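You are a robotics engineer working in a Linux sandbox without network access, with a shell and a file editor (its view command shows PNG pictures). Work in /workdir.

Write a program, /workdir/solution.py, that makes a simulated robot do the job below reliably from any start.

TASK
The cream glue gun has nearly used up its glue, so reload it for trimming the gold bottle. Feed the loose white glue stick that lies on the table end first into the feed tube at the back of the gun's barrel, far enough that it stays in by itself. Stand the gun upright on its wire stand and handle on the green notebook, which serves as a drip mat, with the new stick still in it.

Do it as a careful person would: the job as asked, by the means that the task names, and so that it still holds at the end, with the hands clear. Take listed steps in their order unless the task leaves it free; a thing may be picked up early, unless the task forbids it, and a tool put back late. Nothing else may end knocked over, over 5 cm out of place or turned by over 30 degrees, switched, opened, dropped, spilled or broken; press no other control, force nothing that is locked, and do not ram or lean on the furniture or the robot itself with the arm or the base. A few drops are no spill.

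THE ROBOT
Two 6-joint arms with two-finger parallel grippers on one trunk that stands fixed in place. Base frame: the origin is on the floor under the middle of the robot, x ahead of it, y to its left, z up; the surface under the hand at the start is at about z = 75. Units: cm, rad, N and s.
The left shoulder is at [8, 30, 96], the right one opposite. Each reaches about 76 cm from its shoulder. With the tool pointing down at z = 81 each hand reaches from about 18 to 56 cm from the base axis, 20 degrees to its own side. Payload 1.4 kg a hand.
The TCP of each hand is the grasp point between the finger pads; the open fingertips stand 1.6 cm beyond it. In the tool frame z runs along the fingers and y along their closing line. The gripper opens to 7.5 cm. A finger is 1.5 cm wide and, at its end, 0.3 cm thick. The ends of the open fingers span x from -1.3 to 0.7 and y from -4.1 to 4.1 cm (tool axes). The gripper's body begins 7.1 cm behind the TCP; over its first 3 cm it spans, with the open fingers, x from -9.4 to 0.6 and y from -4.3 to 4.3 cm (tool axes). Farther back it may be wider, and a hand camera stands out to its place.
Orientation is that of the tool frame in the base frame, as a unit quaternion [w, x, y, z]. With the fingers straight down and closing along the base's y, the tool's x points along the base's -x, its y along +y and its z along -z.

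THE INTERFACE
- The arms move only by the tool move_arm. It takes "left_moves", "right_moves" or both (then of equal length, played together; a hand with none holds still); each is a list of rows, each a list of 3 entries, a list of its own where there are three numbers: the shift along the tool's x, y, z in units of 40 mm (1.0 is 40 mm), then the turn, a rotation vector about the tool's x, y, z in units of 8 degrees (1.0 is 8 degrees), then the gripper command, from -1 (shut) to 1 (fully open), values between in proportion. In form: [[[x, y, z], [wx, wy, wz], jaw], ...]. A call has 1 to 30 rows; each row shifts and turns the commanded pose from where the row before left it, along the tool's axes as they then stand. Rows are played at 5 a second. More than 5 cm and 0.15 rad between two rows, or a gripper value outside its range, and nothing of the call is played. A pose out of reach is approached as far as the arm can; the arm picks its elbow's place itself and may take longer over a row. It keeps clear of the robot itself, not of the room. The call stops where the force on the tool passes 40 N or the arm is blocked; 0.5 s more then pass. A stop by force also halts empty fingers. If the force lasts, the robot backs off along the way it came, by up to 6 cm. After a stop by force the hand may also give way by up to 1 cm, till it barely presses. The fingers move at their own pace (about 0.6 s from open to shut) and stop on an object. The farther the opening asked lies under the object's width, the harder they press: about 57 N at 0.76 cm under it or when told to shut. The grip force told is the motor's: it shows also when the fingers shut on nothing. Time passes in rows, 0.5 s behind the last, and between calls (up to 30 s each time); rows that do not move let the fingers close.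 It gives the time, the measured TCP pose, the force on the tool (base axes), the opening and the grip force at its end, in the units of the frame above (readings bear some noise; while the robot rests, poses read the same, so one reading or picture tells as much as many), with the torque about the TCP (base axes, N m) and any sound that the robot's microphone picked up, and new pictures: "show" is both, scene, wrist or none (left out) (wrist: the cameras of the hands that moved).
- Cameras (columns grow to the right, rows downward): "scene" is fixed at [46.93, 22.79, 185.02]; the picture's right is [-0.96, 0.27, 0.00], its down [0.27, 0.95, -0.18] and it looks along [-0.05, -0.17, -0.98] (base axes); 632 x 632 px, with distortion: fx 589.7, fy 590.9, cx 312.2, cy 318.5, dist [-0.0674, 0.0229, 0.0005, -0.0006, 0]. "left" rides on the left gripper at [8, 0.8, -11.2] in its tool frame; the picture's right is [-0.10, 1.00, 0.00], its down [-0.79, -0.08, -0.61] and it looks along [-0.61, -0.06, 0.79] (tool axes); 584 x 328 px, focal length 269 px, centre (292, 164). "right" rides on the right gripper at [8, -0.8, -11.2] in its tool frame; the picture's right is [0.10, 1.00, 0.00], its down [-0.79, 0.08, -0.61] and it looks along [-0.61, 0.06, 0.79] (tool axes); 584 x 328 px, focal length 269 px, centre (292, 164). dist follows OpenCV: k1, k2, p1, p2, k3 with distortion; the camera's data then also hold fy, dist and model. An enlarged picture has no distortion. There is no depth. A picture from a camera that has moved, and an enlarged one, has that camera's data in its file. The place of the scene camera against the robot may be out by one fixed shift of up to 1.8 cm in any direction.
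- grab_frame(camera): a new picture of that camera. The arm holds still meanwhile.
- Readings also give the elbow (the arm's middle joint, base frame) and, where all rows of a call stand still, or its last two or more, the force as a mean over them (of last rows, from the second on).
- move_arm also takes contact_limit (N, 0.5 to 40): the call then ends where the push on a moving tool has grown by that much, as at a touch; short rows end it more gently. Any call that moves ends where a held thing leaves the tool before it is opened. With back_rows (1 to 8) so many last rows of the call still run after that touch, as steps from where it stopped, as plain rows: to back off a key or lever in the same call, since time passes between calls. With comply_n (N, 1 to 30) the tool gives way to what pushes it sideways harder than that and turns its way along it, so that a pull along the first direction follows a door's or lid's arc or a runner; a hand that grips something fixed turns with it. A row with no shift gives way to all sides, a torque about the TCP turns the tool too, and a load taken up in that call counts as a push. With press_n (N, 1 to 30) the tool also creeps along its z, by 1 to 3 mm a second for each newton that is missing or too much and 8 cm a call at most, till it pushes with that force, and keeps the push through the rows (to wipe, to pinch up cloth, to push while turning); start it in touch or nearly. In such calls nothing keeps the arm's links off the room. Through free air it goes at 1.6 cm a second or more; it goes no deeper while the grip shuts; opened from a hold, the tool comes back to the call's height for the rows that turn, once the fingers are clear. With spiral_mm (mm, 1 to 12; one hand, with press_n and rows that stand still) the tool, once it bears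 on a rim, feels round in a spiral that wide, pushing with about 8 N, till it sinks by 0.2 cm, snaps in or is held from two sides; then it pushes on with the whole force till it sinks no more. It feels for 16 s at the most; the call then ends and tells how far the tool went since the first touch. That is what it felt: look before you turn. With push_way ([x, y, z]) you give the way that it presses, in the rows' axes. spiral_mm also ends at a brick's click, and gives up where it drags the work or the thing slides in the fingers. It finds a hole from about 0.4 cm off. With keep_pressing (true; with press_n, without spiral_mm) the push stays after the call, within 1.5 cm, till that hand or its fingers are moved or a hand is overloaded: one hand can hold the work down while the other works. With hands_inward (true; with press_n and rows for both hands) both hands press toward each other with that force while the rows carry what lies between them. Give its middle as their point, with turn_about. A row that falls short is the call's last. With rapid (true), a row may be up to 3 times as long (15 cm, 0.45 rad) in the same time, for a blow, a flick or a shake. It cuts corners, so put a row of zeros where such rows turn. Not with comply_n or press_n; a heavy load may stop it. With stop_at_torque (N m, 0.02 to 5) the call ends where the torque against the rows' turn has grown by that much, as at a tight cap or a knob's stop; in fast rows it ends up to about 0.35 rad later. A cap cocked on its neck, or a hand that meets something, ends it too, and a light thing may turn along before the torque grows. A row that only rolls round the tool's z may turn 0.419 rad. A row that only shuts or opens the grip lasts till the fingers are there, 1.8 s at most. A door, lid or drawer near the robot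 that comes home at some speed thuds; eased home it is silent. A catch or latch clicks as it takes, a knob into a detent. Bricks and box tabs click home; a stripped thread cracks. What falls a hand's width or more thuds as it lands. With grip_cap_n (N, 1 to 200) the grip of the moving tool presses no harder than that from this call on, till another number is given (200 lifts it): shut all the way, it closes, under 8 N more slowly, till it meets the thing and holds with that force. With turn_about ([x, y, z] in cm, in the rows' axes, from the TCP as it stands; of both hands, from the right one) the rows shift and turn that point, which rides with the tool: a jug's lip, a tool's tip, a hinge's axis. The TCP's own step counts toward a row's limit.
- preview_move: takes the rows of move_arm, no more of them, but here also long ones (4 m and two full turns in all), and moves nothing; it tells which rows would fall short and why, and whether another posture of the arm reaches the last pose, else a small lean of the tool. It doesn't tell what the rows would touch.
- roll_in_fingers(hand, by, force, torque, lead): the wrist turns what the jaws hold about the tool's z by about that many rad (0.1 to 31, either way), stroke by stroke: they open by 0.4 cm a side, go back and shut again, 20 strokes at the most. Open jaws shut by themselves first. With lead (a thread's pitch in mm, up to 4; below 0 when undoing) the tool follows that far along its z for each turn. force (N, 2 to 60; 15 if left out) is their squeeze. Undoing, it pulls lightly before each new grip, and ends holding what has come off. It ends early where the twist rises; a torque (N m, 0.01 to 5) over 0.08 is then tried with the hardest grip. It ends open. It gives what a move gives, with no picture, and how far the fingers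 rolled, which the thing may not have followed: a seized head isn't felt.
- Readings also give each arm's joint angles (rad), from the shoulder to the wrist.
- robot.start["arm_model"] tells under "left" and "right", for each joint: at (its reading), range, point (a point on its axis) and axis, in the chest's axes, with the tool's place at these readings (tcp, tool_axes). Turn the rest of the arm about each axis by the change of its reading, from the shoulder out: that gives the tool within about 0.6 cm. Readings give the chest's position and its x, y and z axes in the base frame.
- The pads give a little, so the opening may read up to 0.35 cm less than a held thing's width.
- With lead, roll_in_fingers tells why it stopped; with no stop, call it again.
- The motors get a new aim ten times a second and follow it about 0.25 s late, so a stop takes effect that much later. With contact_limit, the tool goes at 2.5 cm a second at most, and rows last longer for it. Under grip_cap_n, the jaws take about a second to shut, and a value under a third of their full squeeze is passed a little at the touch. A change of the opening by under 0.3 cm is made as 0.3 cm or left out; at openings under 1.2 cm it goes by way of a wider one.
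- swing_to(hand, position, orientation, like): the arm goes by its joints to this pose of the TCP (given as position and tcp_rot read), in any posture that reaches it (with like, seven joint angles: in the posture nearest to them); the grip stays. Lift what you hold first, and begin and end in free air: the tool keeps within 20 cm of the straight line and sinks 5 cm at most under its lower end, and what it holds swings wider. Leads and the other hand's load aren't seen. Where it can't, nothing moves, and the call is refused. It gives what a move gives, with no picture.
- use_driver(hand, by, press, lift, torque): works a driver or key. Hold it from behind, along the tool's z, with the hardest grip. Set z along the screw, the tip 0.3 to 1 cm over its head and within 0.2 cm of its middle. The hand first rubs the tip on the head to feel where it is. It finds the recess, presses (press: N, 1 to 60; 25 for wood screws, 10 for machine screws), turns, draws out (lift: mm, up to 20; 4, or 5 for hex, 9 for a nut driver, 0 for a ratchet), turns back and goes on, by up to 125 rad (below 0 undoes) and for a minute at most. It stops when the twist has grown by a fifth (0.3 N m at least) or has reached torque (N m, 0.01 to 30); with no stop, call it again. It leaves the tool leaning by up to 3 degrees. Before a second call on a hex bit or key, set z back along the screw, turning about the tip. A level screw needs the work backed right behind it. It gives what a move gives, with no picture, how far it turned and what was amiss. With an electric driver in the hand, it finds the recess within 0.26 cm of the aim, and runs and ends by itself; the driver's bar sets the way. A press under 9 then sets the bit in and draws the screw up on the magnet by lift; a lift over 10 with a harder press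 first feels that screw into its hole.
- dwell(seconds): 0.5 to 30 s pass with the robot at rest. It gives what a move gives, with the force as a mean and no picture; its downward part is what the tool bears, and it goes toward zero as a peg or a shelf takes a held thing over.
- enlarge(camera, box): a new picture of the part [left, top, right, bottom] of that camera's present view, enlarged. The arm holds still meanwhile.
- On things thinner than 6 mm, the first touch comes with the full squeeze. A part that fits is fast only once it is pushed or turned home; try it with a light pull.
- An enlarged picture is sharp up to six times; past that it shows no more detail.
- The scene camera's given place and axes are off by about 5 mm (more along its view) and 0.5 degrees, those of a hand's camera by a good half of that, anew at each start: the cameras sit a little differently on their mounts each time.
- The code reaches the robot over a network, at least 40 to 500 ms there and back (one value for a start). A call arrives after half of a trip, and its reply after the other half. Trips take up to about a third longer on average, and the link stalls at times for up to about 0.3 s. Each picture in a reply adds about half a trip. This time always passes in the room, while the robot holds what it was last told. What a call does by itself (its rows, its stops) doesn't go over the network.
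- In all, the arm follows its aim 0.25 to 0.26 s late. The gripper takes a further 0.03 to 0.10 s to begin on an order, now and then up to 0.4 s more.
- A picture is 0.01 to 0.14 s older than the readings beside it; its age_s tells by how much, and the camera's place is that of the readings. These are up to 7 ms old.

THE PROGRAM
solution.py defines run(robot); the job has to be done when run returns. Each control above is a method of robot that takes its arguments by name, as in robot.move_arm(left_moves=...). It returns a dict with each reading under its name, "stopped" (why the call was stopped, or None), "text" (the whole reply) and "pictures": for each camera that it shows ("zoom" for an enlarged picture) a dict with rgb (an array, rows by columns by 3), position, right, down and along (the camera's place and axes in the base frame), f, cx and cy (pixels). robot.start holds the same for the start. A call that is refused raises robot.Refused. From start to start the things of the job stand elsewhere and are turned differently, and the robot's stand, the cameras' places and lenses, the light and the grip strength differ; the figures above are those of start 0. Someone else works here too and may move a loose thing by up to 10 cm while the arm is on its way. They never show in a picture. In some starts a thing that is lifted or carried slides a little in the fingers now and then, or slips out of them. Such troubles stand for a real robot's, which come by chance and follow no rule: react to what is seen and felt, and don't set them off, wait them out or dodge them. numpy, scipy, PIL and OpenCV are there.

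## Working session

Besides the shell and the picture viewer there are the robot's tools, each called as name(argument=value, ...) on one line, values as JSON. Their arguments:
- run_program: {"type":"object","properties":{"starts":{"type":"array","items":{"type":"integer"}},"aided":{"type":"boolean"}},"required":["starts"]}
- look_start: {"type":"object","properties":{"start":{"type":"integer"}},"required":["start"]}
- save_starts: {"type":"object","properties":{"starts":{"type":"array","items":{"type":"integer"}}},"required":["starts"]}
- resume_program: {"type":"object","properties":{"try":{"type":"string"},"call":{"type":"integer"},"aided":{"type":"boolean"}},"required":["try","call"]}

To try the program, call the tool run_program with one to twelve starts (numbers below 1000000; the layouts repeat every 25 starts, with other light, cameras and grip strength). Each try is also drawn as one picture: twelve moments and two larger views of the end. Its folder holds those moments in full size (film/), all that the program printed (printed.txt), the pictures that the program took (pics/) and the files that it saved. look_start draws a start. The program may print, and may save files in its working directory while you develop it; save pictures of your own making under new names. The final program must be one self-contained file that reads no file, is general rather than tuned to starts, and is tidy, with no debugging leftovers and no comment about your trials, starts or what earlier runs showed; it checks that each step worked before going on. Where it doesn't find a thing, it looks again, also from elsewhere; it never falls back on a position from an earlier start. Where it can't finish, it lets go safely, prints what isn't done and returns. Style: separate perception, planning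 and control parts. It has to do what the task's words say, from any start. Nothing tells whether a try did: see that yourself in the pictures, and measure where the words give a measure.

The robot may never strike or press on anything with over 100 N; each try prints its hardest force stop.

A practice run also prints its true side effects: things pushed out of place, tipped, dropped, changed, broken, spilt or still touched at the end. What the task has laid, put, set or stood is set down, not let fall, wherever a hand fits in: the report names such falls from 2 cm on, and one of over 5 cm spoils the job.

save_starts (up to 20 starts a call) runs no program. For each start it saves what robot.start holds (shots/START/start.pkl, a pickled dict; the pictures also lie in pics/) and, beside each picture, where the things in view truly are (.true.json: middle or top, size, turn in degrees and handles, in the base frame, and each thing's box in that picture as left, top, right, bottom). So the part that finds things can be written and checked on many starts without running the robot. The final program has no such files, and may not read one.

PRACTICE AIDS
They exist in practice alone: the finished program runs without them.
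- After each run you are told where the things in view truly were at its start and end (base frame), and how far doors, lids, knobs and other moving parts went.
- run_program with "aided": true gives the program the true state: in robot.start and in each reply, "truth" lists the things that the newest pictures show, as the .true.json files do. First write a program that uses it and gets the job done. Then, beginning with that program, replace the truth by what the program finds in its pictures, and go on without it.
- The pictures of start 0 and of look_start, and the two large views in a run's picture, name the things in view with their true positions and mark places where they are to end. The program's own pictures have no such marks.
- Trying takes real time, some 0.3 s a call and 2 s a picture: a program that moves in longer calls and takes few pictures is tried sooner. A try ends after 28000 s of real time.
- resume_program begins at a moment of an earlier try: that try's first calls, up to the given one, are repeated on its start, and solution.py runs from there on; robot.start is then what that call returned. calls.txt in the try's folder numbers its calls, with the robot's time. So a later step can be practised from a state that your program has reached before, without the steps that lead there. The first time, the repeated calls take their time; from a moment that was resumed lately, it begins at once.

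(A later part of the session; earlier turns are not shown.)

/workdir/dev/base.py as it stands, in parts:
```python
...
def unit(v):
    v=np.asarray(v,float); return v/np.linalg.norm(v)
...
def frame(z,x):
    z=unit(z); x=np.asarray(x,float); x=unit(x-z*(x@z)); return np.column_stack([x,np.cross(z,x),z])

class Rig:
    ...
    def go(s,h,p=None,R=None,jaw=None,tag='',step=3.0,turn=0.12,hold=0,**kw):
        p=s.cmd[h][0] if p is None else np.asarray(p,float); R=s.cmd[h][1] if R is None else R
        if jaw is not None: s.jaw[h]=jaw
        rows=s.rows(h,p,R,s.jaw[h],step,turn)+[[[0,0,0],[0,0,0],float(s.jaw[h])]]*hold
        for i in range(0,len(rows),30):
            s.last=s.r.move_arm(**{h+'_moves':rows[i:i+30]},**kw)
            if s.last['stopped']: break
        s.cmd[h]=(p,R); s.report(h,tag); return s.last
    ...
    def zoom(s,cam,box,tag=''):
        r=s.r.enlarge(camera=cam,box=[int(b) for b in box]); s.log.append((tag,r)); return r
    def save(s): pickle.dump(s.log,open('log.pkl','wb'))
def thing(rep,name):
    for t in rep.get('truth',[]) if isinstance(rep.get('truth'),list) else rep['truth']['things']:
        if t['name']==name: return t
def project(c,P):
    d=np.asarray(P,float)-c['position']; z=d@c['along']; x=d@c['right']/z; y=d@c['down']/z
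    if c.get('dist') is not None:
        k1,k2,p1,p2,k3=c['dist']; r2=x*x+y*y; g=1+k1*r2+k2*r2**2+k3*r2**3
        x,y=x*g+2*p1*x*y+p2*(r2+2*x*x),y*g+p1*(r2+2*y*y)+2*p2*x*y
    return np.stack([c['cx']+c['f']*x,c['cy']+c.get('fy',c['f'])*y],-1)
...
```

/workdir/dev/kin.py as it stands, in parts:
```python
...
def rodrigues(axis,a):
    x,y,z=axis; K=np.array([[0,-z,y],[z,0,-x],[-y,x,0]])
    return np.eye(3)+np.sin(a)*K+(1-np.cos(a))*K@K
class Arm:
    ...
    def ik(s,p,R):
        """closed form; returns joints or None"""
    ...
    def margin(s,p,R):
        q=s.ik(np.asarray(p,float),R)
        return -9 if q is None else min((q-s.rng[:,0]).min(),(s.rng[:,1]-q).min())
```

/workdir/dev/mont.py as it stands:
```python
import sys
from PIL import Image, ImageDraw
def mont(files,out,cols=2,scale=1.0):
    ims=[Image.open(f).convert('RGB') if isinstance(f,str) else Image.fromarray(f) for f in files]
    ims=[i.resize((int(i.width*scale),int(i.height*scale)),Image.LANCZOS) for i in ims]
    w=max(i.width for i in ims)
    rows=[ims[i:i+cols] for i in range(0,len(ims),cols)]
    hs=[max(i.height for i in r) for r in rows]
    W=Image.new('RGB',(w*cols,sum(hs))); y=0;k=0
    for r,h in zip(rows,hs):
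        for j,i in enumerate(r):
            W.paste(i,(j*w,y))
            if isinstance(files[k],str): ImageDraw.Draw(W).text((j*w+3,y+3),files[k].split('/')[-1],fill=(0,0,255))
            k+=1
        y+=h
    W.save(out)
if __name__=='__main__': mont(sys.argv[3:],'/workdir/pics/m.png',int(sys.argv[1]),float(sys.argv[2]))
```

run_program(starts=[0], aided=true)

```text
start 0: the program ran to its end; ended at 67 s after 76 calls; force stops 0; side effects: stick is still touched; picture: runs/004_start0/film.png
truly, at the start (base frame, cm): glue stick middle [50.0, -27.0, 75.5], turned 0.0 degrees; glue gun feed tube top [57.0, -6.2, 84.9], turned 0.0 degrees; glue gun middle [57.0, -7.3, 81.4], turned -90.0 degrees; notebook middle [54.6, 34.2, 75.6], turned 164.0 degrees; glue gun trigger middle [57.0, -8.4, 79.4], slid to -0.0 (shut 0.0, open 1.4); wooden gift tag middle [64.5, -39.0, 75.1], turned -78.0 degrees; red satin ribbon middle [70.0, -26.6, 75.2], its own corners [[58.4, -25.2, 75.0], [58.7, -28.9, 75.0], [81.4, -27.5, 75.7], [81.4, -24.2, 75.1]], 100% lying open; gold rhinestone strip middle [71.4, -20.9, 75.1], its own corners [[60.1, -21.8, 75.1], [60.3, -23.2, 75.1], [82.9, -20.7, 75.1], [82.7, -19.2, 75.1]], 100% lying open; box lid middle [67.5, -51.0, 80.2], turned -84.0 degrees; wire stand middle [57.0, -0.8, 76.0], turned to -0.0 degrees (shut 0.0, open 62.0); gift box middle [67.5, -51.0, 77.6], turned -84.0 degrees; silver rhinestone strip middle [70.2, 8.0, 75.1], its own corners [[59.6, 11.7, 75.1], [59.2, 10.2, 75.1], [81.1, 5.1, 75.1], [81.5, 6.6, 75.1]], 100% lying open; gold rosette middle [77.5, -31.0, 75.4], turned -80.0 degrees; silver rosette middle [80.0, -35.5, 75.4], turned -60.0 degrees; glue stick cup middle [66.5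, -63.5, 78.0], turned -90.0 degrees
truly, at the end (base frame, cm): glue stick middle [57.2, -18.7, 92.3], turned 17.0 degrees; glue gun feed tube top [57.0, -6.2, 84.9], turned 0.0 degrees; glue gun middle [57.0, -7.3, 81.4], turned -90.0 degrees; notebook middle [54.6, 34.2, 75.6], turned 164.0 degrees; glue gun trigger middle [57.0, -8.4, 79.4], slid to -0.0 (shut 0.0, open 1.4); gold rhinestone strip middle [71.4, -20.9, 75.1], its own corners [[60.1, -21.8, 75.1], [60.3, -23.2, 75.1], [82.9, -20.7, 75.1], [82.7, -19.2, 75.1]], 100% lying open; red satin ribbon middle [70.0, -26.6, 75.2], its own corners [[58.4, -25.2, 75.0], [58.7, -28.9, 75.0], [81.4, -27.5, 75.7], [81.4, -24.2, 75.1]], 100% lying open; wire stand middle [57.0, -0.8, 76.0], turned to -0.0 degrees (shut 0.0, open 62.0); wooden gift tag middle [64.5, -39.0, 75.1], turned -78.0 degrees; gold rosette middle [77.5, -31.0, 75.4], turned -80.0 degrees; silver rosette middle [80.0, -35.5, 75.4], turned -60.0 degrees; silver rhinestone strip middle [70.2, 8.0, 75.1], its own corners [[59.6, 11.7, 75.1], [59.2, 10.2, 75.1], [81.1, 5.1, 75.1], [81.5, 6.6, 75.1]], 100% lying open; box lid middle [67.5, -51.0, 80.2], turned -84.0 degrees; gift box middle [67.5, -51.0, 77.6], turned -84.0 degrees
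truly, parts that move: glue gun trigger slides from 0 (shut) to 14 (open) mm: -0 at the start, -0 to -0 on the way, -0 at the end; wire stand turns from 0 (shut) to 62 (open) degrees: -0 at the start, -0 to -0 on the way, -0 at the end; red socket switch turns from -11 (shut) to 11 (open) degrees: 11 at the start, 11 to 11 on the way, 11 at the end; heat switch slides from 0 (shut) to 6 (open) mm: 0 at the start, 0 to 0 on the way, 0 at the end
, 0.6] gap 0.96 57.0 
     q [ 0.131  0.339  1.957 -0.077  1.543  1.196] cmd-q [-4.  3.  0.  1. -1.  5.] ik-q [-2. -1.  0.  1. -2. -2.]
j5_0.5     r t=60.0 pos [ 56.18 -18.84  93.46] err [-0.04  0.12  0.15] [-0.3 -0.2  0.4] F [-0.2, 0.5, 0.7] gap 0.96 57.4 
     q [ 0.129  0.339  1.958 -0.077  1.543  1.215] cmd-q [-2.  3. -1.  1. -1.  6.] ik-q [ 0. -0. -1.  1. -1. -0.]
j5_0.75    r t=60.8 pos [ 56.24 -18.76  93.53] err [-0.03  0.16  0.15] [-0.2 -0.3  0.4] F [-0.4, -0.3, 0.7] gap 0.96 56.4 
     q [ 0.131  0.339  1.957 -0.077  1.543  1.237] cmd-q [-4.  3.  0.  1. -1.  4.] ik-q [-1.  0.  0.  0. -1. -1.]
j5_1       r t=61.5 pos [ 56.29 -18.75  93.62] err [-0.02  0.14  0.17] [-0.2 -0.1  0.2] F [0.7, -0.8, 1.1] gap 0.96 57.3 
     q [ 0.129  0.339  1.958 -0.077  1.543  1.257] cmd-q [-2.  3. -1.  1. -1.  4.] ik-q [ 1. -0. -3.  5.  2.  1.]
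j5_0.5     r t=62.3 pos [ 56.22 -18.82  93.5 ] err [0.   0.14 0.19] [ 0.3 -0.2 -0.1] F [0.2, 0.5, 1.3] gap 0.96 57.0 
     q [ 0.129  0.339  1.958 -0.077  1.545  1.227] cmd-q [-2.  3. -1.  1. -3. -6.] ik-q [ 0. -0.  0. -0. -1.  0.]
j5_0       r t=63.1 pos [ 56.05 -18.93  93.27] err [-0.08  0.1   0.09] [ 0.2  0.2 -0. ] F [-1.9, -0.3, -1.4] gap 0.96 57.0 
     q [ 0.129  0.339  1.957 -0.07   1.545  1.187] cmd-q [-2.  3.  0. -6. -3. -6.] ik-q [-0.  0. -2.  3. -3. -1.]
j5_-0.25   r t=63.9 pos [ 56.   -18.99  93.21] err [-0.09  0.08  0.09] [ 0.   0.1 -0.1] F [-1.9, -0.3, -0.6] gap 0.96 57.2 
     q [ 0.129  0.339  1.957 -0.072  1.545  1.164] cmd-q [-2.  3.  0. -4. -3. -3.] ik-q [ 0. -1.  0.  2.  0.  1.]
j5_-0.5    r t=64.6 pos [ 55.98 -18.97  93.17] err [-0.06  0.14  0.12] [ 0.1  0.1 -0.4] F [-0.9, 0.0, 0.7] gap 0.96 56.9 
     q [ 0.131  0.339  1.957 -0.072  1.548  1.15 ] cmd-q [-4.  3.  0. -4. -6. -9.] ik-q [ 1. -1. -1.  3.  2.  0.]
j5_-0.75   r t=65.4 pos [ 55.97 -19.11  93.09] err [-0.03  0.05  0.1 ] [ 0.   0.1 -0.1] F [-2.3, -0.3, 0.1] gap 0.96 56.8 
     q [ 0.129  0.339  1.957 -0.072  1.546  1.126] cmd-q [-2.  3.  0. -4. -4. -5.] ik-q [-1.  0. -1.  1. -1. -2.]
j5_-1      r t=66.2 pos [ 55.93 -19.13  93.04] err [-0.03  0.07  0.11] [-0.1 -0.1 -0.2] F [-1.5, -0.7, 0.1] gap 0.96 56.9 
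     q [ 0.129  0.339  1.957 -0.073  1.548  1.103] cmd-q [-2.  3.  0. -3. -6. -2.] ik-q [ 1. -0.  0. -0.  0.  1.]
j5_0       r t=67.0 pos [ 56.08 -19.02  93.26] err [-0.05  0.01  0.08] [-0.5 -0.   0. ] F [-1.9, -0.1, 0.1] gap 0.96 57.2 
     q [ 0.129  0.339  1.957 -0.073  1.546  1.176] cmd-q [-2.  3.  0. -3. -4.  5.] ik-q [ 0. -0. -1.  2.  3.  0.]
```

```bash
cd /workdir/runs/004_start0; head -14 printed.txt | cut -c1-220; cat > /workdir/dev/t3.py <<'EOF'
import sys; sys.path.insert(0,'/workdir/dev')
from base import *; from kin import *
L=pickle.load(open('/workdir/runs/004_start0/log.pkl','rb')); st=L[0][1]
A=Arm(st['arm_model']['right'],np.array(st['chest position']))
q0=A.ik(*dict(L)['bk']['cmd']['right'])
for j in range(6):
    c=[];m=[]
    for t,r in L:
        if t.startswith(f'j{j}'):
            c.append((A.ik(*r['cmd']['right'])-q0)[j]); m.append((np.array(r['right_joint angles'])[A.keep]-q0)[j])
    print(j,np.round(np.array(c)*1000).astype(int)); print(' ',np.round(np.array(m)*1000).astype(int))
EOF
python3 /workdir/dev/t3.py; cd pics; python3 /workdir/dev/mont.py 3 1 $(ls *right.png | tail -4) $(ls *zoom.png | tail -1) $(ls *zoom.png | head -1)
```

```text
above      r t=3.8 pos [ 50.02 -27.82  79.81] err [ 0.19 -0.06  0.33] [-0.7 -0.5  0.3] F [0.3, 0.2, 2.1] gap 3.8 0.1 
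{'name': 'glue stick', 'centre': [49.8, -17.9, 75.6], 'size': [1.1, 1.1, 10.0], 'yaw': 0.0, 'tilt': 90, 'foot_top_z': [74.9, 76.2]}
above      r t=5.6 pos [ 49.41 -18.63  79.09] err [-0.22  0.03 -0.49] [0.3 0.7 0.5] F [4.0, -1.1, -2.0] gap 3.8 0.2 
{'name': 'glue stick', 'centre': [49.8, -17.9, 75.6], 'size': [1.1, 1.1, 10.0], 'yaw': 0.0, 'tilt': 90, 'foot_top_z': [74.9, 76.2]}
down       r t=7.6 pos [ 49.85 -18.66  76.88] err [0.22 0.   0.7 ] [ 0.3 -0.6  0.3] F [0.7, 0.1, 3.3] gap 3.8 0.3 
shut       r t=9.2 pos [ 49.97 -18.63  76.89] err [0.34 0.03 0.71] [ 0.3 -0.8  0.2] F [0.3, -1.2, 3.4] gap 0.96 56.6 
{'name': 'glue stick', 'centre': [50.3, -17.9, 75.6], 'size': [1.1, 1.1, 10.0], 'yaw': 1.0, 'tilt': 90, 'foot_top_z': [74.9, 76.2]}
lift       r t=10.8 pos [ 49.24 -18.64  84.05] err [-0.39  0.02 -0.53] [0.3 0.8 0.1] F [-0.4, 0.7, -2.8] gap 0.96 57.2 
{'name': 'glue stick', 'centre': [49.5, -17.9, 82.6], 'size': [1.1, 1.1, 10.0], 'yaw': 1.0, 'tilt': 90, 'foot_top_z': [81.9, 83.3]}
pre0       r t=13.2 pos [ 54.19 -19.46  92.23] err [ 0.05 -0.   -0.41] [ 0.1  0.9 -0.4] F [5.4, -0.4, -1.1] gap 0.96 57.0 
pre        r t=14.8 pos [ 55.67 -16.5   91.58] err [-0.47 -0.04 -0.06] [-0.4  0.5  0.1] F [-3.8, -1.2, 0.4] gap 0.96 56.7 
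     q [ 0.194  0.374  1.979 -0.119  1.597  1.218] cmd-q [ -3.  11. -12. -10.  -3.   3.] ik-q [-1. -2.  0. -0. -0. -0.]
{'name': 'glue stick', 'centre': [56.8, -16.3, 90.6], 'size': [1.1, 1.1, 10.0], 'yaw': 18.0, 'tilt': 58, 'foot_top_z': [87.3, 93.9]}
bk         r t=15.8 pos [ 55.88 -18.94  91.93] err [-0.26  0.09 -1.26] [-0.4  1.3 -0.4] F [1.3, 0.0, -3.0] gap 0.96 57.2 
0 [  3   6   9  12   6   0  -3  -6  -9 -12   0]
  [ 6  7 11 11  9  6  4  2 -3 -7  0]
1 [  5  10  15  20  10   0  -5 -10 -15 -20   0]
  [14 14 14 14 14 14  9  5 -3 -5 -5]
2 [  7  15  22  30  15   0  -8 -15 -23 -30   0]
  [  2  12  14  23  21   7   2  -1 -17 -24  -7]
3 [ 21  41  61  81  41   1 -19 -39 -59 -79   1]
  [ 19  33  65  70  51   9  -7 -36 -54 -68  -9]
4 [ 20  40  60  80  40   0 -20 -40 -60 -80   0]
  [ 17  32  55  78  48  11  -8 -27 -41 -67  -3]
5 [ 20  40  60  80  40   0 -20 -40 -60 -80   0]
  [ 15  34  56  76  46   6 -17 -31 -55 -78  -5]
```

View /workdir/pics/m.png

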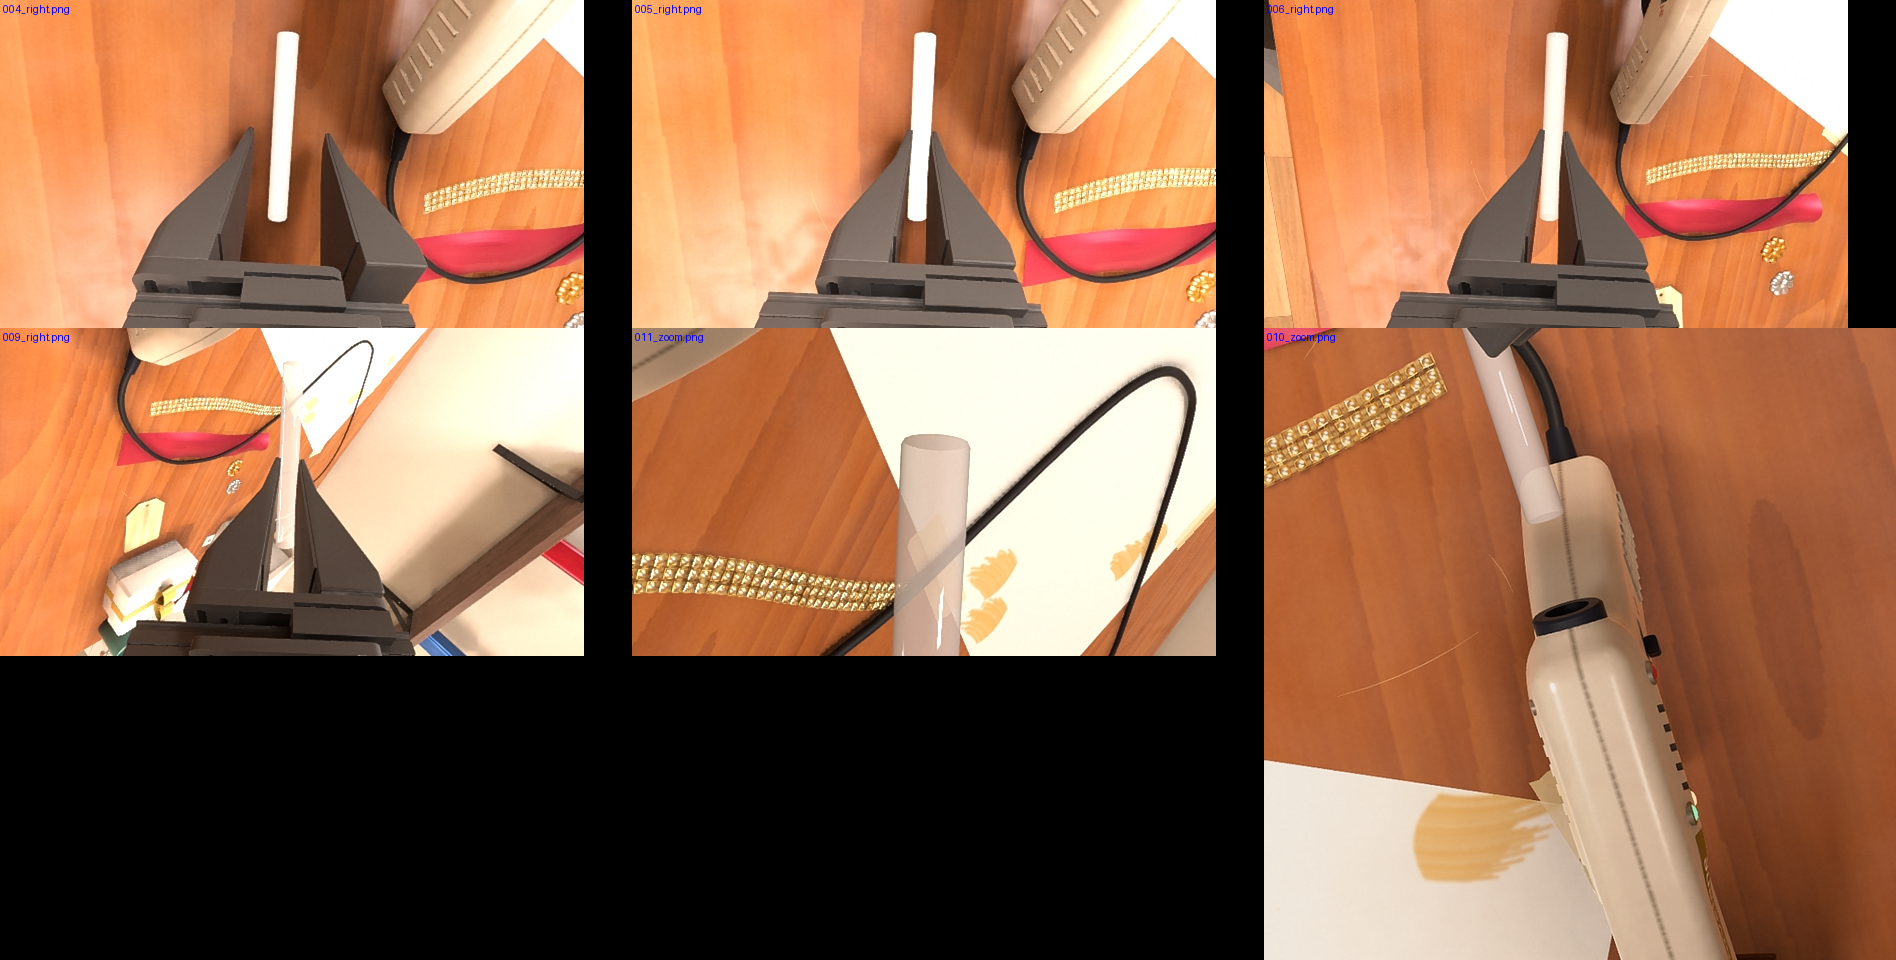

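```bash
cd /workdir; cat > dev/e4.py <<'EOF'
def run(robot):
    g=Rig(robot); st=robot.start
    A={h:Arm(st['arm_model'][h],np.array(st['chest position'])) for h in('left','right')}
    def zoomat(cam,P,w,tag):
        c=g.last['pictures'][cam] if cam!='scene' else st['pictures']['scene']; u=project(c,P); h=w*(328/584 if cam!='scene' else 1)
        g.zoom(cam,[u[0]-w/2,u[1]-h/2,u[0]+w/2,u[1]+h/2],tag)
    try:
        gun=np.array(thing(robot.start,'glue gun')['centre']); gx=gun[0]
        d=unit([0,.857,-.515]); M=np.array([gx,-9.63,86.96])
        zoomat('scene',gun,170,'s0')
        a=np.radians(35); R=frame([0,np.sin(a),-np.cos(a)],[0,-1,0]); P=M+[0,-5,2.5]
        print(A['right'].margin(P,R))
        g.go('right',[42,-30,93],tag='up')
        g.go('right',P+[0,-6,0],R,tag='b')
        g.go('right',P,R,tag='back',show='wrist')
        zoomat('right',M,130,'backz')
        g.go('right',[42,-32,93],R,tag='away')
        g.go('left',[40,28,95],tag='lup')
        a=np.radians(52); RS=frame([np.sin(a),0,-np.cos(a)],[-1,0,0])
        g.go('left',[gx-12,-6,90],RS,tag='side0')
        g.go('left',[gx-12,-6,81],RS,tag='side1',show='wrist'); zoomat('left',gun+[0,1,0],290,'side1z')
        g.go('left',[gx-6,-9.6,86.5],RS,tag='side2',show='wrist'); zoomat('left',M,130,'side2z')
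        a=np.radians(35); RS=frame([np.sin(a)*.5,-np.sin(a)*.86,-np.cos(a)],[-.5,.86,0])
        g.go('left',[gx-12,-6,90],tag='side0')
        g.go('left',[gx-10,10,86],RS,tag='fr0',show='wrist')
        a=np.radians(50); RS=frame([0,-np.sin(a),-np.cos(a)],[0,1,0])
        g.go('left',[gx,10,84],RS,tag='fr1',show='wrist'); zoomat('left',[gx,0,81],260,'frz')
    finally: g.save()
EOF
cat dev/base.py dev/kin.py dev/e4.py > solution.py
```

```text
(no output)
```

run_program(starts=[2], aided=true)

```text
start 2: the program ran to its end; ended at 21 s after 16 calls; force stops 0; side effects: none; picture: runs/005_start2/film.png
truly, at the start (base frame, cm): glue stick middle [45.0, -27.0, 75.5], turned 0.0 degrees; glue gun feed tube top [52.0, -6.2, 84.9], turned 0.0 degrees; glue gun middle [52.0, -7.3, 81.4], turned -90.0 degrees; notebook middle [45.8, 27.0, 75.6], turned 114.0 degrees; heat switch middle [50.3, -9.5, 82.0], slid to 0.0 (shut 0.0, open 0.6); wooden gift tag middle [59.5, -39.0, 75.1], turned -78.0 degrees; glue gun trigger middle [52.0, -8.4, 79.4], slid to -0.0 (shut 0.0, open 1.4); red satin ribbon middle [65.0, -26.6, 75.2], its own corners [[53.4, -25.2, 75.0], [53.7, -28.9, 75.0], [76.4, -27.5, 75.7], [76.4, -24.2, 75.1]], 100% lying open; gold rhinestone strip middle [66.4, -20.9, 75.1], its own corners [[55.1, -21.8, 75.1], [55.3, -23.2, 75.1], [77.9, -20.7, 75.1], [77.7, -19.2, 75.1]], 100% lying open; box lid middle [62.5, -51.0, 80.2], turned -84.0 degrees; gift box middle [62.5, -51.0, 77.6], turned -84.0 degrees; wire stand middle [52.0, -0.8, 76.0], turned to -0.0 degrees (shut 0.0, open 62.0); gold rosette middle [72.5, -31.0, 75.4], turned -80.0 degrees; silver rhinestone strip middle [65.2, 8.0, 75.1], its own corners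 [[54.6, 11.7, 75.1], [54.2, 10.2, 75.1], [76.1, 5.1, 75.1], [76.5, 6.6, 75.1]], 100% lying open; silver rosette middle [75.0, -35.5, 75.4], turned -60.0 degrees; paint dish middle [72.0, 52.0, 76.7], turned -90.0 degrees
truly, at the end (base frame, cm): glue stick middle [45.0, -27.0, 75.5], turned 0.0 degrees; glue gun feed tube top [52.0, -6.2, 84.9], turned 0.0 degrees; glue gun middle [52.0, -7.3, 81.4], turned -90.0 degrees; notebook middle [45.8, 27.0, 75.6], turned 114.0 degrees; wire stand middle [52.0, -0.8, 76.0], turned to -0.0 degrees (shut 0.0, open 62.0); silver rhinestone strip middle [65.2, 8.0, 75.1], its own corners [[54.6, 11.7, 75.1], [54.2, 10.2, 75.1], [76.1, 5.1, 75.1], [76.5, 6.6, 75.1]], 100% lying open; glue gun trigger middle [52.0, -8.4, 79.4], slid to -0.0 (shut 0.0, open 1.4); wooden gift tag middle [59.5, -39.0, 75.1], turned -78.0 degrees; gold bottle middle [79.8, 17.8, 78.2], turned -90.0 degrees; red satin ribbon middle [65.0, -26.6, 75.2], its own corners [[53.4, -25.2, 75.0], [53.7, -28.9, 75.0], [76.4, -27.5, 75.7], [76.4, -24.2, 75.1]], 100% lying open; box lid middle [62.5, -51.0, 80.2], turned -84.0 degrees; gold rhinestone strip middle [66.4, -20.9, 75.1], its own corners [[55.1, -21.8, 75.1], [55.3, -23.2, 75.1], [77.9, -20.7, 75.1], [77.7, -19.2, 75.1]], 100% lying open; gift box middle [62.5, -51.0, 77.6], turned -84.0 degrees; gold rosette middle [72.5, -31.0, 75.4], turned -80.0 degrees; silver rosette middle [75.0, -35.5, 75.4], turned -60.0 degrees; glue stick cup middle [61.5, -63.5, 78.0], turned -90.0 degrees
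truly, parts that move: heat switch slides from 0 (shut) to 6 (open) mm: 0 at the start, 0 to 0 on the way, 0 at the end; glue gun trigger slides from 0 (shut) to 14 (open) mm: -0 at the start, -0 to -0 on the way, -0 at the end; wire stand turns from 0 (shut) to 62 (open) degrees: -0 at the start, -0 to -0 on the way, -0 at the end; loaded glue stick slides from -20 (shut) to 82 (open) mm: 82 at the start, 82 to 82 on the way, 82 at the end
0.41082514270828674
up         r t=1.2 pos [ 41.82 -30.14  93.22] err [-0.18 -0.14  0.22] [ 0.  -0.3  0. ] F [-6.4, 0.6, -2.6] gap 7.5 0.0 
b          r t=4.6 pos [ 51.95 -20.92  89.71] err [-0.05 -0.29  0.25] [-0.4 -0.3 -0.4] F [-7.9, 0.7, -2.1] gap 7.5 0.1 
back       r t=5.8 pos [ 51.75 -14.71  89.85] err [-0.25 -0.08  0.39] [0.3 0.  0.2] F [-10.1, -1.6, -2.5] gap 7.5 0.0 
away       r t=8.0 pos [ 42.12 -31.88  92.71] err [ 0.12  0.12 -0.29] [ 0.2  0.3 -0.3] F [3.9, 0.0, 1.0] gap 7.5 0.0 
lup        l t=9.3 pos [39.93 28.06 94.42] err [-0.07  0.06 -0.58] [ 0.   0.8 -0. ] F [-1.0, 0.8, -2.6] gap 7.5 0.1 
side0      l t=12.3 pos [39.76 -5.7  90.08] err [-0.24  0.3   0.08] [ 0.4  0.3 -0.2] F [-4.3, 6.9, -0.8] gap 7.5 0.1 
side1      l t=13.5 pos [40.03 -6.3  81.63] err [ 0.03 -0.3   0.63] [-0.5 -0.3  0. ] F [-1.2, 0.8, 1.6] gap 7.5 0.1 
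side2      l t=14.9 pos [45.97 -9.64 87.01] err [-0.03 -0.04  0.51] [-0.4 -0.8  0.5] F [-5.0, 7.8, -0.1] gap 7.5 0.0 
side0      l t=16.4 pos [40.16 -6.04 89.71] err [ 0.16 -0.04 -0.29] [ 0.3  0.2 -0.1] F [3.9, -5.0, -0.1] gap 7.5 0.1 
fr0        l t=19.0 pos [42.    9.97 86.23] err [ 0.   -0.03  0.23] [ 0.1 -0.7  0.4] F [-2.3, 0.5, -0.9] gap 7.5 0.0 
fr1        l t=20.7 pos [51.96 10.04 84.34] err [-0.04  0.04  0.34] [ 0.4 -0.7  0.3] F [-7.8, -0.1, 0.2] gap 7.5 0.1
```

```bash
cd /workdir/runs/005_start2/pics; ls *.png | tr '\n' ' '; python3 /workdir/dev/mont.py 2 1.4 $(ls *zoom.png | tail -4) $(ls *left.png | tail -2)
```

```text
000_left.png 000_right.png 000_scene.png 001_zoom.png 004_right.png 006_zoom.png 011_left.png 012_zoom.png 013_left.png 014_zoom.png 016_left.png 018_left.png 019_zoom.png 
```

View /workdir/pics/m.png

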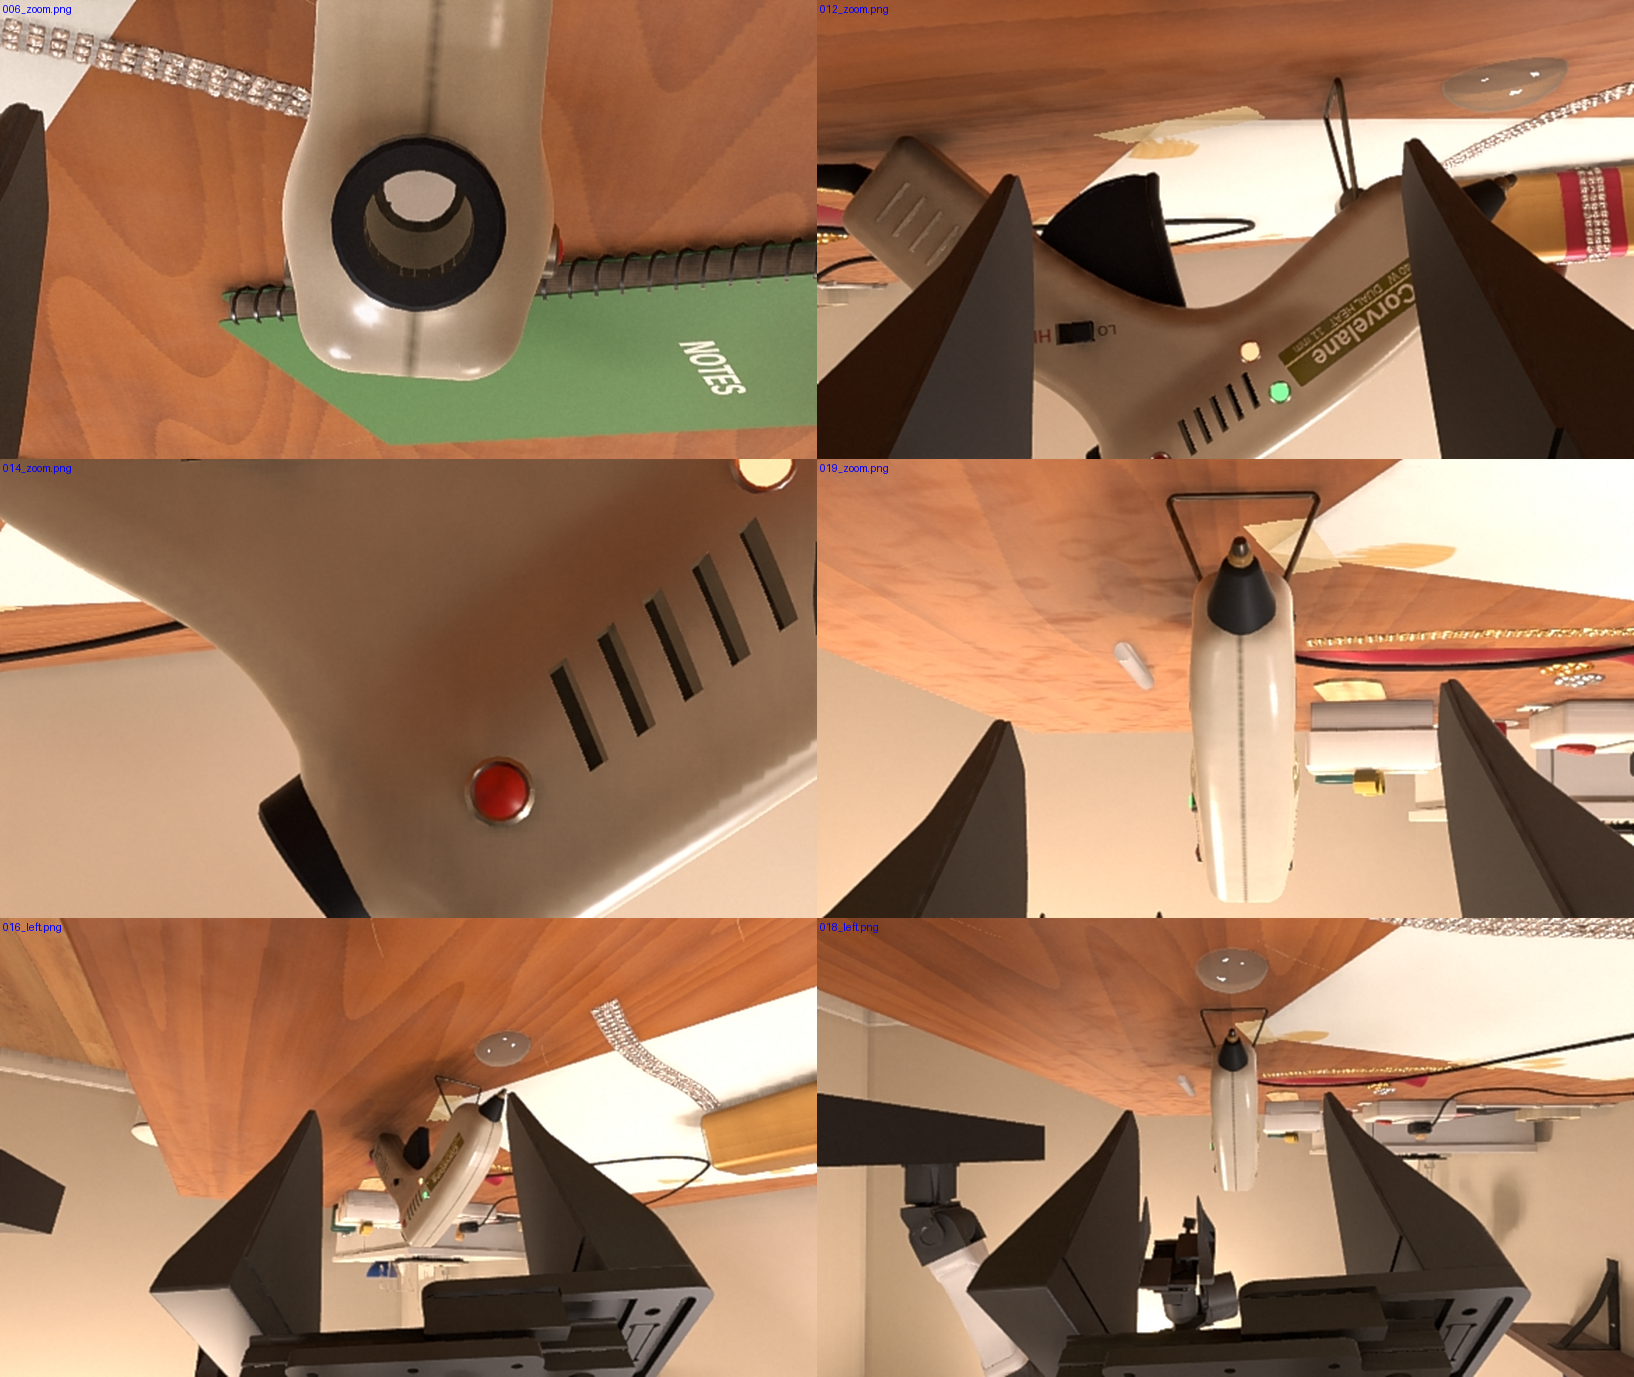

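```bash
cd /workdir; cat > dev/t4.py <<'EOF'
import sys; sys.path.insert(0,'/workdir/dev')
from base import *; from kin import *
import json
st=pickle.load(open('/workdir/shots/0/start.pkl','rb'))
A=Arm(st['arm_model']['left'],np.array(st['chest position']))
A.rng[2,0]=0.24+0.4
def Rz(a): return rodrigues([0,0,1],np.radians(a))
def G(a,yaw=0,roll=0):
    a=np.radians(a); return Rz(yaw)@rodrigues([0,-1,0],np.radians(roll))@frame([0,-np.sin(a),-np.cos(a)],[0,1,0])
for gx in(47,52,57,62,65,70):
  for a in(45,55,65):
    o=[]
    for roll in(0,4,8):
        for yaw in range(0,60):
            if min(A.margin(np.array([gx,-5,83.5])-G(a,yaw,roll)[:,2]*k,G(a,yaw,roll)) for k in(0,6))>0.1 and A.margin([gx,-5,86],G(a,yaw,roll))>0.05: break
        o.append(yaw)
    print(gx,a,'yaw needed',o)
for nb in([65,28],[65,38],[60,31],[55,38],[47,25],[42,24],[42,38]):
  for a in(45,55,65):
    print(nb,a,''.join('#' if min(A.margin([*nb,z],G(a,y)) for z in(84.8,88))>0.1 else '.' for y in range(-30,211,5)))
EOF
python3 dev/t4.py
cat > dev/e5.py <<'EOF'
def Rz(a): return rodrigues([0,0,1],np.radians(a))
def G(a,yaw=0,roll=0):
    a=np.radians(a); return Rz(yaw)@rodrigues([0,-1,0],np.radians(roll))@frame([0,-np.sin(a),-np.cos(a)],[0,1,0])
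def run(robot):
    g=Rig(robot); st=robot.start
    A={h:Arm(st['arm_model'][h],np.array(st['chest position'])) for h in('left','right')}
    def T():
        t=thing(g.last,'glue gun'); print('    ',t and {k:t[k] for k in('centre','yaw','tilt','foot_top_z')})
    try:
        gun=np.array(thing(robot.start,'glue gun')['centre']); gx=gun[0]
        nb=thing(st,'notebook'); N=np.array(nb['centre']); turn=(nb['yaw']+20)%180-20; turn=max(turn,10)
        R=G(58,{52:0,57:5,62:14}[round(gx)]); P=np.array([gx,-5,83.5])
        g.go('left',[42,28,94],tag='lup')
        g.go('left',P-R[:,2]*9+[0,0,2],R,tag='pre',show='both'); T()
        g.go('left',P-R[:,2]*5,R,tag='pre',show='both'); T()
        g.go('left',P,R,tag='in',step=1,show='both'); T()
        g.go('left',jaw=-1,tag='shut',hold=3,show='both'); T()
        g.go('left',P+[0,0,4.5],R,tag='lift',step=1,show='both'); T()
        R2=G(58,turn); Q=np.array([N[0],N[1],84.8])
        print(turn,A['left'].margin(Q,R2))
        g.go('left',Q+[0,0,3],R2,tag='carry',step=1.5,turn=.06,show='both'); T()
        for dz in(1,0,-.5,-1):
            g.go('left',Q+[0,0,dz],R2,tag='down',step=.5,show='wrist'); T()
        g.go('left',jaw=1,tag='open',hold=2,show='both'); T()
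        g.go('left',Q-R2[:,2]*7+[0,0,2],R2,tag='back',step=1.5,show='both'); T()
    finally: g.save()
EOF
cat dev/base.py dev/kin.py dev/e5.py > solution.py
```

```text
47 45 yaw needed [0, 0, 0]
47 55 yaw needed [0, 0, 0]
47 65 yaw needed [0, 0, 0]
52 45 yaw needed [0, 0, 0]
52 55 yaw needed [0, 0, 0]
52 65 yaw needed [0, 0, 0]
57 45 yaw needed [17, 11, 4]
57 55 yaw needed [4, 0, 0]
57 65 yaw needed [0, 0, 0]
62 45 yaw needed [59, 59, 59]
62 55 yaw needed [25, 20, 16]
62 65 yaw needed [13, 10, 6]
65 45 yaw needed [59, 59, 59]
65 55 yaw needed [49, 43, 37]
65 65 yaw needed [25, 22, 19]
70 45 yaw needed [59, 59, 59]
70 55 yaw needed [59, 59, 59]
70 65 yaw needed [59, 59, 59]
[65, 28] 45 ..............####################...............
[65, 28] 55 ............########################.............
[65, 28] 65 ...........##########################............
[65, 38] 45 .................##################..............
[65, 38] 55 ...............######################............
[65, 38] 65 ..............#########################..........
[60, 31] 45 ...........###########################...........
[60, 31] 55 ..........#############################..........
[60, 31] 65 ..........#############################..........
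[55, 38] 45 ..........#################################......
[55, 38] 55 ..........#################################......
[55, 38] 65 ..........################################.......
[47, 25] 45 ....######################################.......
[47, 25] 55 .....####################################........
[47, 25] 65 .......################################..........
[42, 24] 45 ....#####################################........
[42, 24] 55 .....###################################.........
[42, 24] 65 .......###############################...........
[42, 38] 45 ........######################################...
[42, 38] 55 ..........##################################.....
[42, 38] 65 ...........################################......
```

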